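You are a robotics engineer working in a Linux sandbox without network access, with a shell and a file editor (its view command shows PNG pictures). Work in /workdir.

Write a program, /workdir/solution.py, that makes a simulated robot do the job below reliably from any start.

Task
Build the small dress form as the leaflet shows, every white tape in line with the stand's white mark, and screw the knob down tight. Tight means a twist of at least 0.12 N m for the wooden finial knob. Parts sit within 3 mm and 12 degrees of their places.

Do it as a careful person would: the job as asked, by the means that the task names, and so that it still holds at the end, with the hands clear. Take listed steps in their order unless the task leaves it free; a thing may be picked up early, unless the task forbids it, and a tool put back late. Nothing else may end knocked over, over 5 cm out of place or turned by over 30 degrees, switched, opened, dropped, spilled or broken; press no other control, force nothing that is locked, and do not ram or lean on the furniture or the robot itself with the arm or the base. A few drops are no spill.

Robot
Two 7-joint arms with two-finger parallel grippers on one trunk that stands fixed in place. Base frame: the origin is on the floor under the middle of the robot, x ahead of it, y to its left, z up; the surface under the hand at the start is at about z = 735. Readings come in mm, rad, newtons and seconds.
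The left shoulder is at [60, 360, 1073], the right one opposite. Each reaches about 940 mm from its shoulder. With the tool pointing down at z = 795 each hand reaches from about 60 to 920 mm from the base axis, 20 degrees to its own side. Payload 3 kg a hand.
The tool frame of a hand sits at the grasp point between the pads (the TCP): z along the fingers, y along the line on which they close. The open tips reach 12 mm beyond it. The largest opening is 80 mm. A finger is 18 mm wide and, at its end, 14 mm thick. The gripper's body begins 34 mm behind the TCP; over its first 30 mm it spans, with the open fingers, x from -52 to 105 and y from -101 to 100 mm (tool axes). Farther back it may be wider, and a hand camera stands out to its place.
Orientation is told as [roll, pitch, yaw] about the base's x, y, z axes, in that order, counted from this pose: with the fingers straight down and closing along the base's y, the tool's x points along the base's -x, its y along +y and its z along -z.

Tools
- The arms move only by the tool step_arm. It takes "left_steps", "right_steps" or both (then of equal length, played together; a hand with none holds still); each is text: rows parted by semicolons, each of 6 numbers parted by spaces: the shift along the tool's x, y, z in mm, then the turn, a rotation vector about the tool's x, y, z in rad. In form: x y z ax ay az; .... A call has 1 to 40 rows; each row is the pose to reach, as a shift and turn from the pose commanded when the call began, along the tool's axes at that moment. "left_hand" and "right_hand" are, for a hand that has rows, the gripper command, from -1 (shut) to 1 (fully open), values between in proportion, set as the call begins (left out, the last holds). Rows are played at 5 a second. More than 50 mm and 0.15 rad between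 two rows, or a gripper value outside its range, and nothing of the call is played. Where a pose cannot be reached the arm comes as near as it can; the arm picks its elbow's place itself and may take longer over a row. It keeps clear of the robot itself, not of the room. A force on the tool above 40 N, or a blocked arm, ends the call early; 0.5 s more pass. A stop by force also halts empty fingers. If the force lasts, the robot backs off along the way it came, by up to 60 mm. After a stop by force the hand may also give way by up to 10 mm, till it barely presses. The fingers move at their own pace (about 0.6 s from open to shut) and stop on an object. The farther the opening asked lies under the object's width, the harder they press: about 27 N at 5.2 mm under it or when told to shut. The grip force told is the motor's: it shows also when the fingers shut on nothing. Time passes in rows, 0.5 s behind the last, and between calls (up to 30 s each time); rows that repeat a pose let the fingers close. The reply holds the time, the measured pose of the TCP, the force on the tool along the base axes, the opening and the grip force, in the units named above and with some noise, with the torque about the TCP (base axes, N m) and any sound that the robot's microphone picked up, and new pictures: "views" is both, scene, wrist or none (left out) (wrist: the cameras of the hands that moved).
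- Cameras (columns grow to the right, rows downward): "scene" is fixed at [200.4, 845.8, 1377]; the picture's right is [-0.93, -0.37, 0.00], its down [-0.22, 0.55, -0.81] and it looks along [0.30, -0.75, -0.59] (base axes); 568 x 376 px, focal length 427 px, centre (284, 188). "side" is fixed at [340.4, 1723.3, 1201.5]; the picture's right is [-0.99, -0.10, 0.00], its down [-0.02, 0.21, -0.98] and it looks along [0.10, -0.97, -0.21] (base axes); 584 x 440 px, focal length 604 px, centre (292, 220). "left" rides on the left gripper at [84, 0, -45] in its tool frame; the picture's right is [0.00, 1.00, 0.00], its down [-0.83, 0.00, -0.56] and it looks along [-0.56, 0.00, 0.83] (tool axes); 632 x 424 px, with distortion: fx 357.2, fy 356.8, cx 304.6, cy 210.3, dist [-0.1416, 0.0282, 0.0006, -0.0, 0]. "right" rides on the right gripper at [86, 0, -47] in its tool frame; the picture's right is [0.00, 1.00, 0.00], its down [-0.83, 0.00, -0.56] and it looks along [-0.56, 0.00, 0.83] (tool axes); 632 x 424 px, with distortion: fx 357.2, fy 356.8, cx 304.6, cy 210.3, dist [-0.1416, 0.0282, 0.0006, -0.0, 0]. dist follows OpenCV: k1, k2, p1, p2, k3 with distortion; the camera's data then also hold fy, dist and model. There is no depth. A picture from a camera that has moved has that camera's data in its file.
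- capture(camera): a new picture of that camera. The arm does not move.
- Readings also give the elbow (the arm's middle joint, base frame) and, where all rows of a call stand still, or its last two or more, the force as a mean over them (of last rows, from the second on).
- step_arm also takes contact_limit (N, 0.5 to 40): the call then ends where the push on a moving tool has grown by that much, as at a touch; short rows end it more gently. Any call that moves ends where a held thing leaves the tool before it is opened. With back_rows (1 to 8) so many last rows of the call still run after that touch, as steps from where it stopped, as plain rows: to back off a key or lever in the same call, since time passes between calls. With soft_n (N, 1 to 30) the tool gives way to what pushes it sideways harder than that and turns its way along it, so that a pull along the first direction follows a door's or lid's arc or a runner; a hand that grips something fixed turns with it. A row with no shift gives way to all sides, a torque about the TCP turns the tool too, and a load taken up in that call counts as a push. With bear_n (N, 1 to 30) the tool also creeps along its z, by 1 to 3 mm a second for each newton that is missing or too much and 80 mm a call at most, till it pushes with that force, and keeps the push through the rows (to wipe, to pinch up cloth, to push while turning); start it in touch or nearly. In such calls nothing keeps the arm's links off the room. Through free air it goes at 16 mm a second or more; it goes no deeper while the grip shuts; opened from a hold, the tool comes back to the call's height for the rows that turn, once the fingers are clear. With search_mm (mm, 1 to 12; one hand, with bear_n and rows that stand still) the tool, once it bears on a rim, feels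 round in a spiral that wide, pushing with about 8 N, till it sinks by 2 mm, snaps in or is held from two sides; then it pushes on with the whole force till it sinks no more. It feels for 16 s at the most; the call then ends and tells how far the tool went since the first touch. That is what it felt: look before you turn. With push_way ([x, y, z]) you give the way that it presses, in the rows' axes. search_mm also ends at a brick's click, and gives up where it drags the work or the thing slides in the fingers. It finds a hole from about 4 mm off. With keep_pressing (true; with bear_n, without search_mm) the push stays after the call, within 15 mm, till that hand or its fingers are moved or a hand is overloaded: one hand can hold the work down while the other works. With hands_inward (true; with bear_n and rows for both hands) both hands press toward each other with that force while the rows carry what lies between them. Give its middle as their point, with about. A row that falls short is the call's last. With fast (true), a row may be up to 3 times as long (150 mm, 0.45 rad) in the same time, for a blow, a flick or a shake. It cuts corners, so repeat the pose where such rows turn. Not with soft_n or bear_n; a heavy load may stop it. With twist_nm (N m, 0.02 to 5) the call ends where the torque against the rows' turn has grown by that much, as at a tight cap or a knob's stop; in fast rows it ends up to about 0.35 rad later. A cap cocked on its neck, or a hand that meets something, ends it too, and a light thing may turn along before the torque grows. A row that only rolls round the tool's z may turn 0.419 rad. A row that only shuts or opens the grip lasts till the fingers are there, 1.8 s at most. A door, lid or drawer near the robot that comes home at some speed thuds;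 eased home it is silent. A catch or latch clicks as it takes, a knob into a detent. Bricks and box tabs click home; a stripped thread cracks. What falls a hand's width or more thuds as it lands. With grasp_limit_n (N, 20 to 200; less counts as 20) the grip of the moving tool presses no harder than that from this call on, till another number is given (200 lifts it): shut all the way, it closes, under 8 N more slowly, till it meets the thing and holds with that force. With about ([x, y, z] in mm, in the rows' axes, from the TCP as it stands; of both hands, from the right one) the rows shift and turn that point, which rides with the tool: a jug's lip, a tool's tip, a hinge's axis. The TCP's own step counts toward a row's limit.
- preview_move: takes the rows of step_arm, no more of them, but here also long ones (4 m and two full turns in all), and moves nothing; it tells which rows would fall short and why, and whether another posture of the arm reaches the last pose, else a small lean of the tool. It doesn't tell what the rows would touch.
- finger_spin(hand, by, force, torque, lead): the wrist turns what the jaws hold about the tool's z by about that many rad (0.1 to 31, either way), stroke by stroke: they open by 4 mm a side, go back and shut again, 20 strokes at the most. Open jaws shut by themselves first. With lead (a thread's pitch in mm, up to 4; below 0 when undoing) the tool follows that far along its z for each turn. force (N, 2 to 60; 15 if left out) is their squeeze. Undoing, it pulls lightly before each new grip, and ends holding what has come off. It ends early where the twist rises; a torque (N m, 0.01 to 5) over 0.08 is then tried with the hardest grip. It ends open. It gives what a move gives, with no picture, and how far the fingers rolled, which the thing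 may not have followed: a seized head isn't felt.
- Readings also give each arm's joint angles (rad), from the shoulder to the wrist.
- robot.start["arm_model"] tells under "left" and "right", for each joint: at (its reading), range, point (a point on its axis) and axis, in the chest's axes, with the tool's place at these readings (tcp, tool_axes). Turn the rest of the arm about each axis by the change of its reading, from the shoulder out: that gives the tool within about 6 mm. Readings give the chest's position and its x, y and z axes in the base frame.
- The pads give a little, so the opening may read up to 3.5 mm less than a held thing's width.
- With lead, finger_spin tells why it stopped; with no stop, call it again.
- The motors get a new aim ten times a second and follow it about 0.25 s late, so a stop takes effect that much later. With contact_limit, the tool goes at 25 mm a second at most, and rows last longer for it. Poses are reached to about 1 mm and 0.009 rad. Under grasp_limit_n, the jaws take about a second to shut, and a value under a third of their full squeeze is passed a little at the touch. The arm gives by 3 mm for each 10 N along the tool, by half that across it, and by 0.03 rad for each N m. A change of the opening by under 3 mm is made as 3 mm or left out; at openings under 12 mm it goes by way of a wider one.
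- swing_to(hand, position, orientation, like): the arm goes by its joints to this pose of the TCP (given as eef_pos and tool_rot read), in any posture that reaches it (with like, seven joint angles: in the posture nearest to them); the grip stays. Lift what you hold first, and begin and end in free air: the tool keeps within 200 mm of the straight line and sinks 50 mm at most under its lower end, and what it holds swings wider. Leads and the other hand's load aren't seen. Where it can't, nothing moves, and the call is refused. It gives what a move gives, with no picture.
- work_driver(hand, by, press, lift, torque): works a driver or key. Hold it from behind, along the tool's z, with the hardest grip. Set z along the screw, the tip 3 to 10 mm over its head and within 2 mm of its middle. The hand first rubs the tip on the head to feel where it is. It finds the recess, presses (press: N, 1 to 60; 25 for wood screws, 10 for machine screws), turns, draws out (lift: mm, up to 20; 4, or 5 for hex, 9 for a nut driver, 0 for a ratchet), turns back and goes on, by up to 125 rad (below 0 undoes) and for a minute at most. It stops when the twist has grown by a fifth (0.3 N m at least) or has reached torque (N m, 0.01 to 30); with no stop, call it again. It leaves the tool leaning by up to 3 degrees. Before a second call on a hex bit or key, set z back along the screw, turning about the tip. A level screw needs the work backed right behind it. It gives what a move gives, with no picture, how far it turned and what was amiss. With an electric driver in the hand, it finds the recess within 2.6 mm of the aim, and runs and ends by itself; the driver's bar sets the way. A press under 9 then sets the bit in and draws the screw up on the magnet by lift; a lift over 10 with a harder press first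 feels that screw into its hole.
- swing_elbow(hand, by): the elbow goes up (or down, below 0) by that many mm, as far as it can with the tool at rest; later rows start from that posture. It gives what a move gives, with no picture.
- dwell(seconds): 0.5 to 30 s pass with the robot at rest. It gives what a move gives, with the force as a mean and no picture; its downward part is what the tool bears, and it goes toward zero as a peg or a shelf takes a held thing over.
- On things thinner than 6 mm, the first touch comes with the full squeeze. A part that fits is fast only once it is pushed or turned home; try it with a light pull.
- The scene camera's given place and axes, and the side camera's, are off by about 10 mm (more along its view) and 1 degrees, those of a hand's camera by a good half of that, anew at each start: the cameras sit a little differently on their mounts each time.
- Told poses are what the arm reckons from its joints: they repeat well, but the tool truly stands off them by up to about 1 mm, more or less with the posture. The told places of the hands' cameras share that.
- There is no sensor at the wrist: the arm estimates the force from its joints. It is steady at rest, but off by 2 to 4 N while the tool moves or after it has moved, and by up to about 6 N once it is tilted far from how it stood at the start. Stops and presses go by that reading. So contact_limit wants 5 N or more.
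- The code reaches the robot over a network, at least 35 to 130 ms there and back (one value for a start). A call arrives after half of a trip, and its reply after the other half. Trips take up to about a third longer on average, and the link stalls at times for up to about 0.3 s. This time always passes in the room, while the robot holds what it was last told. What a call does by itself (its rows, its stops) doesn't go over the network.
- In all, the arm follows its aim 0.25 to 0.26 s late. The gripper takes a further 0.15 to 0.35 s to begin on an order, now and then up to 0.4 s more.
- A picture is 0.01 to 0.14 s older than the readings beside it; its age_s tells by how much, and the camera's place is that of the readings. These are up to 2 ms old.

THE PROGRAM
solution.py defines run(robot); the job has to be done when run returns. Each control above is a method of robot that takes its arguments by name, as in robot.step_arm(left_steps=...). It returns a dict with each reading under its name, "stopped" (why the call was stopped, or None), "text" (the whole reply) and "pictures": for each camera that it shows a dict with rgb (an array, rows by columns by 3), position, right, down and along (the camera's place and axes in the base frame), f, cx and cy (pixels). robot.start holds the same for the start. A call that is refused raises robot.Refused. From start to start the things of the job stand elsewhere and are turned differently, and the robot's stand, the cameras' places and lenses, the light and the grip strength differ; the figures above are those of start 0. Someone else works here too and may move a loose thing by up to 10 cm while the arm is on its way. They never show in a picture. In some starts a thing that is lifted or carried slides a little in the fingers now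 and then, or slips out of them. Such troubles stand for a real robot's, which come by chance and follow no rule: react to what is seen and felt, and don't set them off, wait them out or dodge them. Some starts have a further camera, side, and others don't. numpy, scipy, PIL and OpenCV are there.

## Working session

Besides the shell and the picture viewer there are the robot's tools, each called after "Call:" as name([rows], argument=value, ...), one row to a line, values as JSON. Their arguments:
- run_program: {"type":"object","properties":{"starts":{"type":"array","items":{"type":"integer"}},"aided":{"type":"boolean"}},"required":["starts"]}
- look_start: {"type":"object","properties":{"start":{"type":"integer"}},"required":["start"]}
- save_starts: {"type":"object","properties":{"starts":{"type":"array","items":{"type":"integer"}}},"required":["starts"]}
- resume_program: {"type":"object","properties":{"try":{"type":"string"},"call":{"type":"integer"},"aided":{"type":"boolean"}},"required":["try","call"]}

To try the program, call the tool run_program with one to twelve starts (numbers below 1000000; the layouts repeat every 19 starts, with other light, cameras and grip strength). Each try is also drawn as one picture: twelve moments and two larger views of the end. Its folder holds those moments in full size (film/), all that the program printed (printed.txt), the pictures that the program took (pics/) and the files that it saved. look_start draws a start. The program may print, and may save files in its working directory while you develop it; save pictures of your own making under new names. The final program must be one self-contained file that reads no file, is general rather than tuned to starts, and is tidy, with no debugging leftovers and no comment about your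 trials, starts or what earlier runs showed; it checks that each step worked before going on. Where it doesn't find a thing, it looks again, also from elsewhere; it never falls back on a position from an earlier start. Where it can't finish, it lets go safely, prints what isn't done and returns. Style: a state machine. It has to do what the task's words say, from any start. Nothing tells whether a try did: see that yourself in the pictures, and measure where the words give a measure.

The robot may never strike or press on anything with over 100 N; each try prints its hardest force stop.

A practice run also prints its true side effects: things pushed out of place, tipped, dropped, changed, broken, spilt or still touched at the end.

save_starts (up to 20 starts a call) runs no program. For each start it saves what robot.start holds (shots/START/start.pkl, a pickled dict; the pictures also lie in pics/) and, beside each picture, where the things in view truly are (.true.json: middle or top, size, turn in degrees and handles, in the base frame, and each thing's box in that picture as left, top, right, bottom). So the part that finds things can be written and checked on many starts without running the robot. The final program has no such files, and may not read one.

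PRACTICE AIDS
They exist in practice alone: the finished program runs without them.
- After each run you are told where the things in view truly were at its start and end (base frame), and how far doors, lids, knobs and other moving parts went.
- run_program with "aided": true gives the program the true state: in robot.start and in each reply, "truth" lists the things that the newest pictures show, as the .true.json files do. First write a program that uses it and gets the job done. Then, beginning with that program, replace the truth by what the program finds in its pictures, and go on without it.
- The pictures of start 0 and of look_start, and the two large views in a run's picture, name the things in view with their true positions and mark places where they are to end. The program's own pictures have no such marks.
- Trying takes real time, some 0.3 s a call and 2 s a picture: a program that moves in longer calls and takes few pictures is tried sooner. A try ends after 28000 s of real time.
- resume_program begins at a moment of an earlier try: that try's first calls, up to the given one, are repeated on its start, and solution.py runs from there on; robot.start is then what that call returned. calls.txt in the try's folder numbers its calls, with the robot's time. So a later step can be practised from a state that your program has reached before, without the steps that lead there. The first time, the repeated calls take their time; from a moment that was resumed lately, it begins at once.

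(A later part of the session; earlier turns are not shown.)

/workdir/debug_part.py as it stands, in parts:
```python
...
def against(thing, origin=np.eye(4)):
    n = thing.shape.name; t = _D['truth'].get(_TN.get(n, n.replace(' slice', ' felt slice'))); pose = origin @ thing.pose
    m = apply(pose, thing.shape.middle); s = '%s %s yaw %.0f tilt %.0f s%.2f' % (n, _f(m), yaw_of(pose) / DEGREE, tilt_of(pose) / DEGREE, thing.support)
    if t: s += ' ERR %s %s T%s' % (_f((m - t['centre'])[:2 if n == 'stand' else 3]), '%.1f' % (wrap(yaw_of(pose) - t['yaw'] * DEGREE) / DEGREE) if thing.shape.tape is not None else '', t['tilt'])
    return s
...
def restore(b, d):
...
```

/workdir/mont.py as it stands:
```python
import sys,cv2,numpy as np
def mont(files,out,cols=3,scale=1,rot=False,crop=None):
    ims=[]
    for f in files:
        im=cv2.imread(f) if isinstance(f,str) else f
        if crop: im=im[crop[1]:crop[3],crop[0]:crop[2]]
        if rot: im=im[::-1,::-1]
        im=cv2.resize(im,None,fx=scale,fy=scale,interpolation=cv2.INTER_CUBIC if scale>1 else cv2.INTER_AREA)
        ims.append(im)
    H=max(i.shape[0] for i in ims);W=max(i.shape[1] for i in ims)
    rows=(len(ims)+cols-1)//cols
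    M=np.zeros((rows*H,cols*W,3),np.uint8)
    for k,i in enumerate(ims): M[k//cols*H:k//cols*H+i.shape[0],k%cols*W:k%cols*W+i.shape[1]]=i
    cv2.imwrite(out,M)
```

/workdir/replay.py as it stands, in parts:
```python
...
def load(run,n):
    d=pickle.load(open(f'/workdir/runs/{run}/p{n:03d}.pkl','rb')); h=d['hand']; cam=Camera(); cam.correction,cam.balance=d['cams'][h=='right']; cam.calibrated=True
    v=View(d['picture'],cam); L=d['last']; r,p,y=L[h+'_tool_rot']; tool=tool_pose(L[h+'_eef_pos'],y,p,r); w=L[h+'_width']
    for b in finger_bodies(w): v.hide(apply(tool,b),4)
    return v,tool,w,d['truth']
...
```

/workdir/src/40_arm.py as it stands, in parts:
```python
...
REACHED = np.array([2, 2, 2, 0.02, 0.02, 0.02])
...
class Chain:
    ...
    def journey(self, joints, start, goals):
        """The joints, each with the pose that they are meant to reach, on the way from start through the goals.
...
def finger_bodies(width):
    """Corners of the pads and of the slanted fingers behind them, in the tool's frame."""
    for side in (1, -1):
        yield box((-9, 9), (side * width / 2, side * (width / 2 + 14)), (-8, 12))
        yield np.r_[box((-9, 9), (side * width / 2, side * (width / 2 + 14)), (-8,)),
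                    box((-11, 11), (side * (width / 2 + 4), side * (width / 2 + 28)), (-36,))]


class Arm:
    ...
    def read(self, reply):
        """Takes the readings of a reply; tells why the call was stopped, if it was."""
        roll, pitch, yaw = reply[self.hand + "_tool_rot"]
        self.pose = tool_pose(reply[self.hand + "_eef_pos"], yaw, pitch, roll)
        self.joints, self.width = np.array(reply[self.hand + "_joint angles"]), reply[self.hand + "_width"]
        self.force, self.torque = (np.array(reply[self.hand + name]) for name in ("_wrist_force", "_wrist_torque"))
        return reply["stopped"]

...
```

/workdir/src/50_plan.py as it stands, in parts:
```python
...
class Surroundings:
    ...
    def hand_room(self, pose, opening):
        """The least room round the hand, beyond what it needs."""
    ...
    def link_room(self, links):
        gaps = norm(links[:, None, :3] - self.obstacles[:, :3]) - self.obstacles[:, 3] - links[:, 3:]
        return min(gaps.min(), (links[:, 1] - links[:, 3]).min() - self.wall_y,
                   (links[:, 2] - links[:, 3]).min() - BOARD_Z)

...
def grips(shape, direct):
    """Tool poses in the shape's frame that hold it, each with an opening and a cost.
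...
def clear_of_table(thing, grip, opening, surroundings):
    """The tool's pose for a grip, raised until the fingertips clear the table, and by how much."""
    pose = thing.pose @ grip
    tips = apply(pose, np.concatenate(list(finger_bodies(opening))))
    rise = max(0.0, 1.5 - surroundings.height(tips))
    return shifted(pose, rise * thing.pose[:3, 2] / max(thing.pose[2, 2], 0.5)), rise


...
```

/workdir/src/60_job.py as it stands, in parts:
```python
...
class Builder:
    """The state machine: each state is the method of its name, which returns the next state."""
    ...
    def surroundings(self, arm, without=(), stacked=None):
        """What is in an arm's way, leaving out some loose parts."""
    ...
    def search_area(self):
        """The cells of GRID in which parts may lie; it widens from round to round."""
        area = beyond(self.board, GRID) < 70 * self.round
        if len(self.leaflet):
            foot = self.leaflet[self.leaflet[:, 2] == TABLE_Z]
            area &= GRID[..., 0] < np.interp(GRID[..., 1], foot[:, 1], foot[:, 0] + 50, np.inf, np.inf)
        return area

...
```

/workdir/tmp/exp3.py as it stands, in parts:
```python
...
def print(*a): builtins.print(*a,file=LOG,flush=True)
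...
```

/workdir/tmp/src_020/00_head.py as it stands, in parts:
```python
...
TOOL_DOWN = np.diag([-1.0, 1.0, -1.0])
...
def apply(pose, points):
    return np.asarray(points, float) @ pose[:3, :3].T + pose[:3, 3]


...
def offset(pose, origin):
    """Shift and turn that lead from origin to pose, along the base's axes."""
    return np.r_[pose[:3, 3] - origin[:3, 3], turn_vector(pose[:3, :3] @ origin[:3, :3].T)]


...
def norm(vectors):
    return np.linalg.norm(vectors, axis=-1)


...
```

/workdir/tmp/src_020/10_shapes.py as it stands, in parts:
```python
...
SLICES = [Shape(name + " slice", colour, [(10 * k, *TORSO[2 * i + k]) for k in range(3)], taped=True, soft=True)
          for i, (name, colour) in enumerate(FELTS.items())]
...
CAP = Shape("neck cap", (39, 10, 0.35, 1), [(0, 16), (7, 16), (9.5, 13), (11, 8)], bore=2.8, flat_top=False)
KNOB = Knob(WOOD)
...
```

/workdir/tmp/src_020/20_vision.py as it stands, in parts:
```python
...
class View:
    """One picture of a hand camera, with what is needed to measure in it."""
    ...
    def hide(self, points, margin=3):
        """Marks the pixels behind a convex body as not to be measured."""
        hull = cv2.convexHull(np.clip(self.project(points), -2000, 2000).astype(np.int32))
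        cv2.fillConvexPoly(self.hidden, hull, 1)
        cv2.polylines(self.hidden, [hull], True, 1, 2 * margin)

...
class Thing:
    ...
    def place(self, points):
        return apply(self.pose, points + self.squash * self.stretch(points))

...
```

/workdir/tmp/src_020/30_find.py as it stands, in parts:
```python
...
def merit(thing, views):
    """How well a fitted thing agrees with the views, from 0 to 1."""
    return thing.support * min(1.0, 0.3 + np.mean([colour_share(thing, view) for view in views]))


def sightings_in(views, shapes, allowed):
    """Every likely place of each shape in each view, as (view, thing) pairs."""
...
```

View /workdir/tmp/m.png

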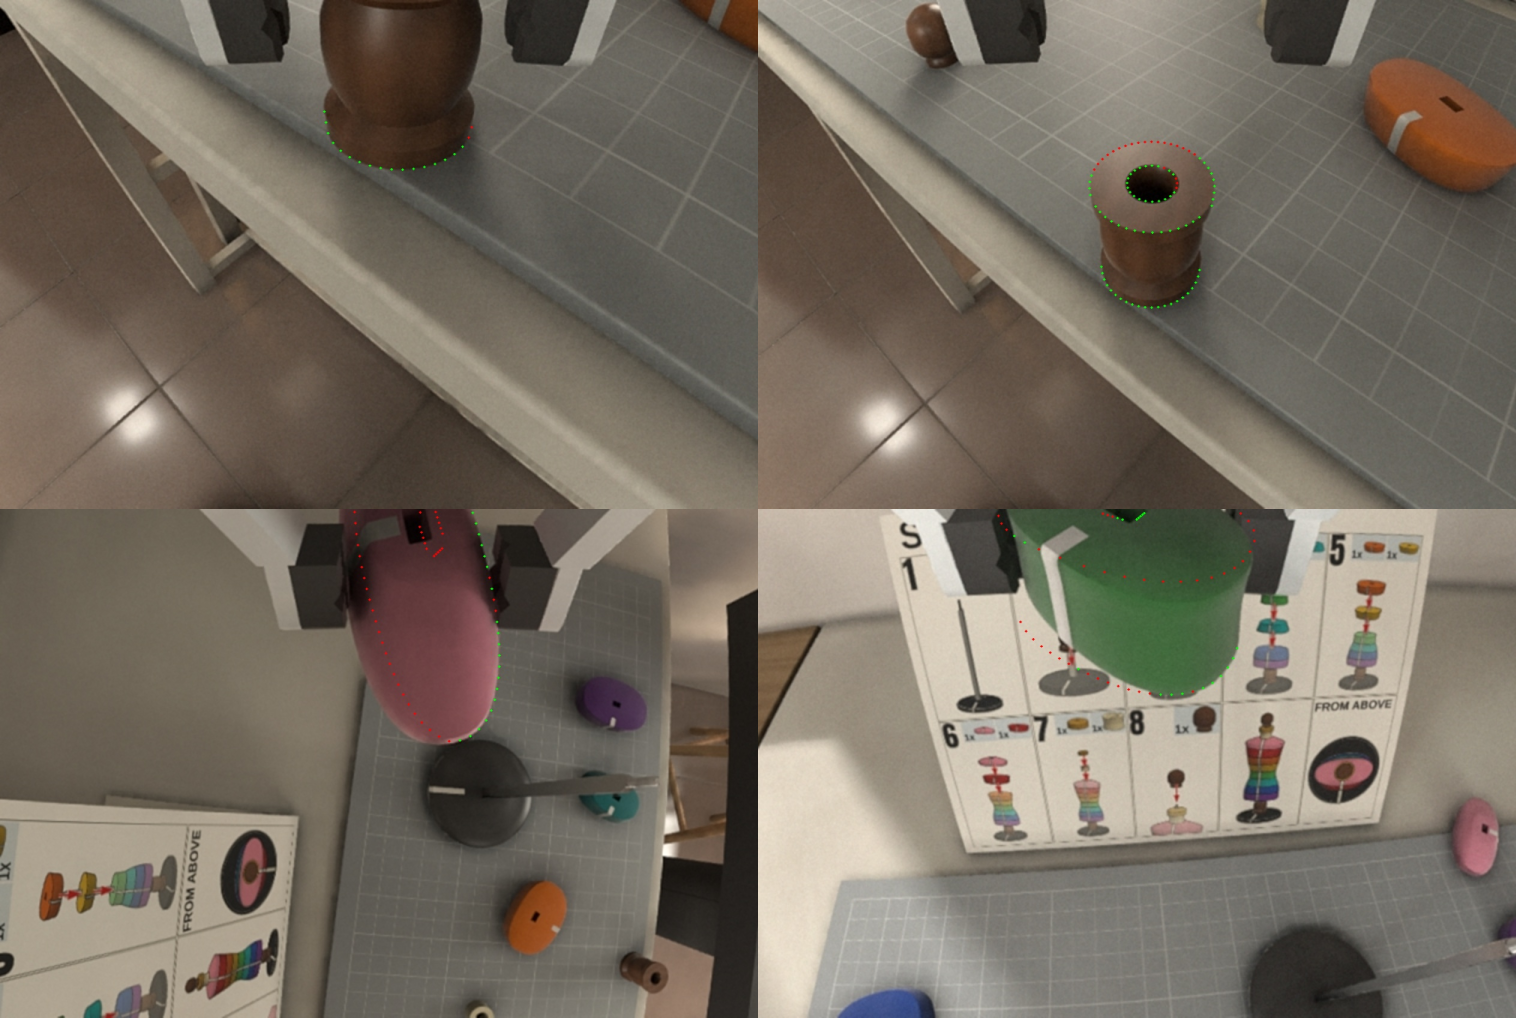

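```bash
cd /workdir; cat > tmp/calls.py <<'E'
import re,sys
t=open(f'/workdir/runs/{sys.argv[1]}/texts.txt').read(); a,b=int(sys.argv[2]),int(sys.argv[3]); h=sys.argv[4]
for blk in re.split(r'\n(?=\d+ (?:step_arm|swing_to|capture|dwell) )',t):
    n=int(blk.split()[0])
    if a<=n<=b and 'capture' not in blk[:20]:
        g=lambda k:(re.search(k+r': (.*)',blk) or [0,''])[1]
        print(n,blk.split()[1][:5],h[0] if (h+'_steps' in blk[:60] or f"'hand': '{h}'" in blk[:60]) else '-',g('time'),g(h+'_eef_pos'),g(h+'_tool_rot'),'w',g(h+'_width'),'g',g(h+'_gripper_force'),g('heard'),g('stopped')[:40])
E
python tmp/calls.py 023_start9 194 198 left; echo; python tmp/calls.py 023_start10 58 64 right; echo; python tmp/calls.py 023_start14 73 97 right | grep -v ' - '; echo
python - <<'E'
import re,glob,numpy as np
for f in sorted(glob.glob('/workdir/runs/023_*/log.txt')):
    out=[]
    for l in open(f):
        m=re.search(r' held (\w+).* s([\d.]+) .*slid \[(.*?)\] ([\d.]+)',l)
        if m:
            s=np.array(m[3].split(),float)
            if np.abs(s[:3]).max()>2.2 or np.abs(s[3:]).max()>3 or float(m[2])<.6: out.append(f'{l[:3]} {m[1]} s{m[2]} {s.tolist()}')
    print(f.split('/')[-2],*out,sep='\n   ')
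E
```

```text
194 step_ l 546.9 [320.6, 344.4, 758.0] [-0.007, 0.49, -0.387] w 39.8 g 18.5  
195 step_ l 549.6 [319.3, 342.7, 1089.4] [-0.004, 0.49, -0.384] w 39.6 g 18.3  
197 swing l 553.5 [321.2, -241.1, 1089.7] [-0.009, 0.405, 0.344] w 28.4 g 0.1 thud 
198 step_ - 554.9 [321.2, -241.1, 1089.7] [-0.009, 0.405, 0.344] w 0.0 g 14.5  

58 step_ r 137.8 [724.3, -171.9, 757.3] [0.0, 0.489, -1.454] w 38.2 g 15.9  
59 step_ r 140.3 [723.4, -171.2, 1090.0] [0.0, 0.487, -1.455] w 38.2 g 15.4  
61 step_ - 141.8 [723.4, -171.3, 1089.6] [0.0, 0.487, -1.455] w 38.2 g 15.6  
62 swing - 142.5 [723.4, -171.3, 1089.6] [0.0, 0.487, -1.455] w 38.2 g 15.5  
63 swing r 148.1 [450.7, -560.8, 1139.5] [0.0, 0.0, 1.565] w 19.8 g 0.0 thud 
64 step_ - 149.3 [450.7, -560.8, 1139.4] [0.0, 0.0, 1.565] w 0.0 g 9.6  

73 step_ r 172.3 [713.7, -167.7, 758.9] [-0.181, 0.501, -1.539] w 33.2 g 16.3  
74 step_ r 174.7 [713.2, -168.3, 1090.0] [-0.178, 0.499, -1.538] w 33.6 g 14.9  
78 swing r 182.8 [450.3, -459.4, 1140.3] [0.002, -0.002, 1.566] w 33.2 g 14.5  
88 swing r 200.8 [478.5, -89.6, 1129.3] [0.0, 0.415, 0.008] w 33.2 g 14.4  
90 swing r 203.4 [658.5, -90.2, 1129.0] [0.004, 0.421, -0.003] w 33.2 g 15.0  
92 swing r 205.2 [659.2, -328.7, 1130.0] [-0.174, 0.415, 0.0] w 33.2 g 14.4  
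94 swing r 207.4 [478.9, -327.8, 1130.3] [-0.176, 0.415, 0.0] w 32.4 g 14.7  
96 swing r 209.8 [467.2, -409.0, 1135.7] [-0.061, 0.173, 0.939] w 21.6 g 0.0 thud, thud 

023_start1
    91 neck s0.61 [0.2, 1.2, -0.5, -0.2, -4.2, -0.1]
023_start10
    60 green s0.41 [0.3, -0.5, 0.0, -1.7, -0.2, -1.3]
   175 teal s0.85 [-2.3, -1.5, -0.4, -1.5, -0.9, -1.6]
   211 green s0.57 [0.4, -0.5, 0.1, -2.2, -0.5, -1.5]
   229 yellow s0.69 [-2.3, -0.5, 1.4, -2.1, -1.5, -0.7]
023_start11
023_start13
   295 neck s0.59 [0.2, -0.1, 0.2, 0.3, -0.1, 0.2]
023_start14
    75 pink s0.34 [-3.8, 0.1, -6.2, -1.1, -9.4, 0.8]
023_start3
   313 neck s0.66 [-0.9, -0.9, -0.9, -1.2, -3.2, -0.1]
023_start4
023_start5
    59 teal s0.56 [-0.8, 1.0, 0.1, -0.7, 0.8, 0.8]
    96 green s0.88 [-0.2, 1.0, -2.4, 0.7, -1.4, 0.3]
   139 red s0.53 [-9.5, -0.0, 3.1, 0.8, -3.6, 0.3]
   155 neck s0.46 [0.5, 0.6, 0.9, 0.3, -7.3, 0.2]
023_start6
023_start7
023_start8
023_start9
    96 green s0.42 [10.8, 0.3, -1.8, -1.0, 3.7, 0.1]
   118 green s0.43 [12.5, 0.3, -1.5, 0.4, 7.3, -0.1]
   139 green s0.48 [12.5, 0.2, -1.9, 0.6, 7.4, -0.2]
   196 red s0.75 [2.2, -0.2, -0.3, 0.3, 4.6, -3.0]
```

```bash
cd /workdir; cat > tmp/state.py <<'E'
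import sys; sys.path.insert(0,'/workdir')
import os; os.chdir('/workdir')
from dev import *
import tempfile
code=''.join(open(f).read() for f in sorted(glob.glob('/workdir/src/*.py')))+open('/workdir/debug_part.py').read()
os.makedirs('/workdir/tmp/scratch',exist_ok=True); os.chdir('/workdir/tmp/scratch')
exec(compile(code,'src','exec'),globals())
def note(*a): print(*map(_f,a))
class R: Refused=KeyError
def builder(run,n):
    d=pickle.load(open(f'/workdir/runs/{run}/s{n:03d}.pkl','rb')); r=R(); r.start=pickle.load(open(f'/workdir/runs/{run}/start.pkl','rb'))
    b=Builder(r); restore(b,d)
    for a in b.arms: a.read(d['last']); a.park=lambda:None
    for t in r.start.get('truth',[]): _D['truth'][t['name']]=t
    return b
def view_of(b,run,n):
    d=pickle.load(open(f'/workdir/runs/{run}/p{n:03d}.pkl','rb')); a=b.arms[d['hand']=='right']; a.read(d['last'])
    v=View(d['picture'],a.camera)
    for body in finger_bodies(a.width): v.hide(apply(a.pose,body),4)
    for t in d['truth'] or []: _D['truth'][t['name']]=t
    return v
def pics(run,a,b): return [n for n in range(a,b+1) if os.path.exists(f'/workdir/runs/{run}/p{n:03d}.pkl')]
def why(b,sh,direct):
    th=b.loose[sh]
    for arm in b.arms:
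        around=b.surroundings(arm,[sh])
        for grip,op,cost in grips(sh,direct):
            pose,rise=clear_of_table(th,grip,op,around); room=around.hand_room(pose,op); w='room %.0f rise %.0f'%(room,rise)
            if room>0 and rise<7:
                w='ok'; chain=arm.chain
                for joints,p in chain.journey(arm.joints,arm.pose,[pose]):
                    links,tool=chain.links(joints); h=around.hand_room(tool,op); l=around.link_room(links); sl=np.abs(joints[:,None]-chain.limits).min(1)
                    if h<0 or l<0 or sl.min()<.06 or joints[3]<.51 or (p is not None and norm(offset(tool,p)/REACHED)>1):
                        w='hand %.0f link %.0f slack j%d %.2f miss %s at %s'%(h,l,sl.argmin()+1,sl.min(),p is not None and norm(offset(tool,p)/REACHED).round(1),tool[:3,3].round()); break
            print(arm.hand,Rotation.from_matrix(pose[:3,:3]@TOOL_DOWN).as_euler('xyz',True).round(),op.round(),w)
E
cat > tmp/t1.py <<'E'
from state import *
b=builder('023_start8',85); print([(a.pose[:3,3].round(),a.joints.round(2)) for a in b.arms], b.board[:2,3], b.leaflet.min(0),b.leaflet.max(0)); why(b,SLICES[0],True)
b=builder('023_start8',106); b.views=[view_of(b,'023_start8',n) for n in pics('023_start8',87,106)]; b.round=1
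for view, body in itertools.product(b.views, b.stand.shape.bodies): view.hide(b.stand.place(body))
for v,t in sightings_in(b.views,[KNOB,CAP],b.search_area()): print(b.views.index(v),against(t),'%.2f'%merit(t,[v]))
E
cd tmp; python t1.py; grep -n 'knob\|cap' ../runs/023_start8/log.txt | head -8 | cut -c1-150
```

```text
[(array([ 450.,  480., 1140.]), array([-0.27, -0.47, -0.02,  2.37, -0.01,  1.25, -1.86])), (array([ 450., -458., 1140.]), array([-0.21, -0.49, -0.03,  2.38, -0.02,  1.25, -1.81]))] [ 435.  -127.5] [ 615. -380.  735.] [1063.5  332.5 1015. ]
left [   7.   -0. -152.] 67.0 room 31 rise 8
left [   7.   -0. -152.] 61.0 room 31 rise 7
left [   7.   14. -151.] 67.0 room 40 rise 9
left [   7.   14. -151.] 61.0 room 40 rise 9
left [-7.  0. 28.] 67.0 room 40 rise 8
left [-7.  0. 28.] 61.0 room 40 rise 7
left [-7. 14. 26.] 67.0 room 41 rise 9
left [-7. 14. 26.] 61.0 room 41 rise 9
right [   7.   -0. -152.] 67.0 room 31 rise 8
right [   7.   -0. -152.] 61.0 room 31 rise 7
right [   7.   14. -151.] 67.0 room 40 rise 9
right [   7.   14. -151.] 61.0 room 40 rise 9
right [-7.  0. 28.] 67.0 room 40 rise 8
right [-7.  0. 28.] 61.0 room 40 rise 7
right [-7. 14. 26.] 67.0 room 41 rise 9
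right [-7. 14. 26.] 61.0 room 41 rise 9
0 knob [424.8 -180.9 756.5] yaw -7 tilt 0 s1.00 ERR [-0.2 1.1 0.5]  T0 1.00
0 neck cap [445.0 -238.6 746.5] yaw -5 tilt 0 s1.00 ERR [0.0 0.4 0.5]  T0 1.00
1 knob [425.3 -181.4 756.5] yaw -8 tilt 0 s1.00 ERR [0.3 0.6 0.5]  T0 1.00
1 neck cap [444.9 -239.1 746.5] yaw 4 tilt 0 s1.00 ERR [-0.1 -0.1 0.5]  T0 1.00
4 knob [425.8 -184.3 756.5] yaw 17 tilt 0 s1.00 ERR [0.8 -2.3 0.5]  T0 1.00
4 neck cap [445.9 -242.1 746.5] yaw 3 tilt 0 s1.00 ERR [0.9 -3.1 0.5]  T0 1.00
5 knob [425.4 -184.2 756.5] yaw 1 tilt 0 s1.00 ERR [0.4 -2.2 0.5]  T0 1.00
5 neck cap [445.1 -241.8 746.5] yaw 1 tilt 0 s0.98 ERR [0.1 -2.8 0.5]  T0 0.98
6 knob [425.8 -183.8 756.5] yaw -9 tilt 0 s0.95 ERR [0.8 -1.8 0.5]  T0 0.95
6 neck cap [445.1 -240.4 746.5] yaw 10 tilt 0 s0.97 ERR [0.1 -1.4 0.5]  T0 0.97
7 knob [425.6 -183.4 756.5] yaw 10 tilt 0 s1.00 ERR [0.6 -1.4 0.5]  T0 1.00
7 neck cap [445.8 -240.1 746.5] yaw -9 tilt 0 s1.00 ERR [0.8 -1.1 0.5]  T0 1.00
30: 49   88  279   knob [425.3 -183.3 756.4] yaw -17 tilt 0 s0.79 ERR [0.3 -1.3 0.4]  T0
31: 49   88  279   neck cap [445.1 -239.0 746.5] yaw 15 tilt 0 s0.75 ERR [0.1 0.0 0.5]  T0
94:106  212  407   knob [460.5 -77.4 756.5] yaw 9 tilt 0 s0.38 ERR [35.5 104.6 0.5]  T0
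96:106  212  407   neck cap [445.2 -240.4 745.6] yaw -36 tilt 4 s0.00 ERR [0.2 -1.4 -0.4]  T0
282:269  633 2236 plan right neck cap True 44.00 [445.7 -240.7 753.5 0.0 4.3 -35.9]
285:272  640 2242 seen neck cap [445.5 -240.2 748.4] yaw -34 tilt 3 s0.94 ERR [0.5 -1.2 2.4]  T0 merit 0.94 k272_neckcap.jpg
287:275  644 2245 between 0.88 [-0.4 0.1 0.8 -0.1 0.4 -0.3] k275_neckcap.jpg
291:280  655 2258 held neck cap [464.6 -79.7 1020.3] yaw 81 tilt 0 s0.87 ERR [0.6 -0.7 1.3]  T3 slid [0.9 -0.2 0.4 -0.0 -0.4 -0.0] 31.30 k280_neckcap.
```

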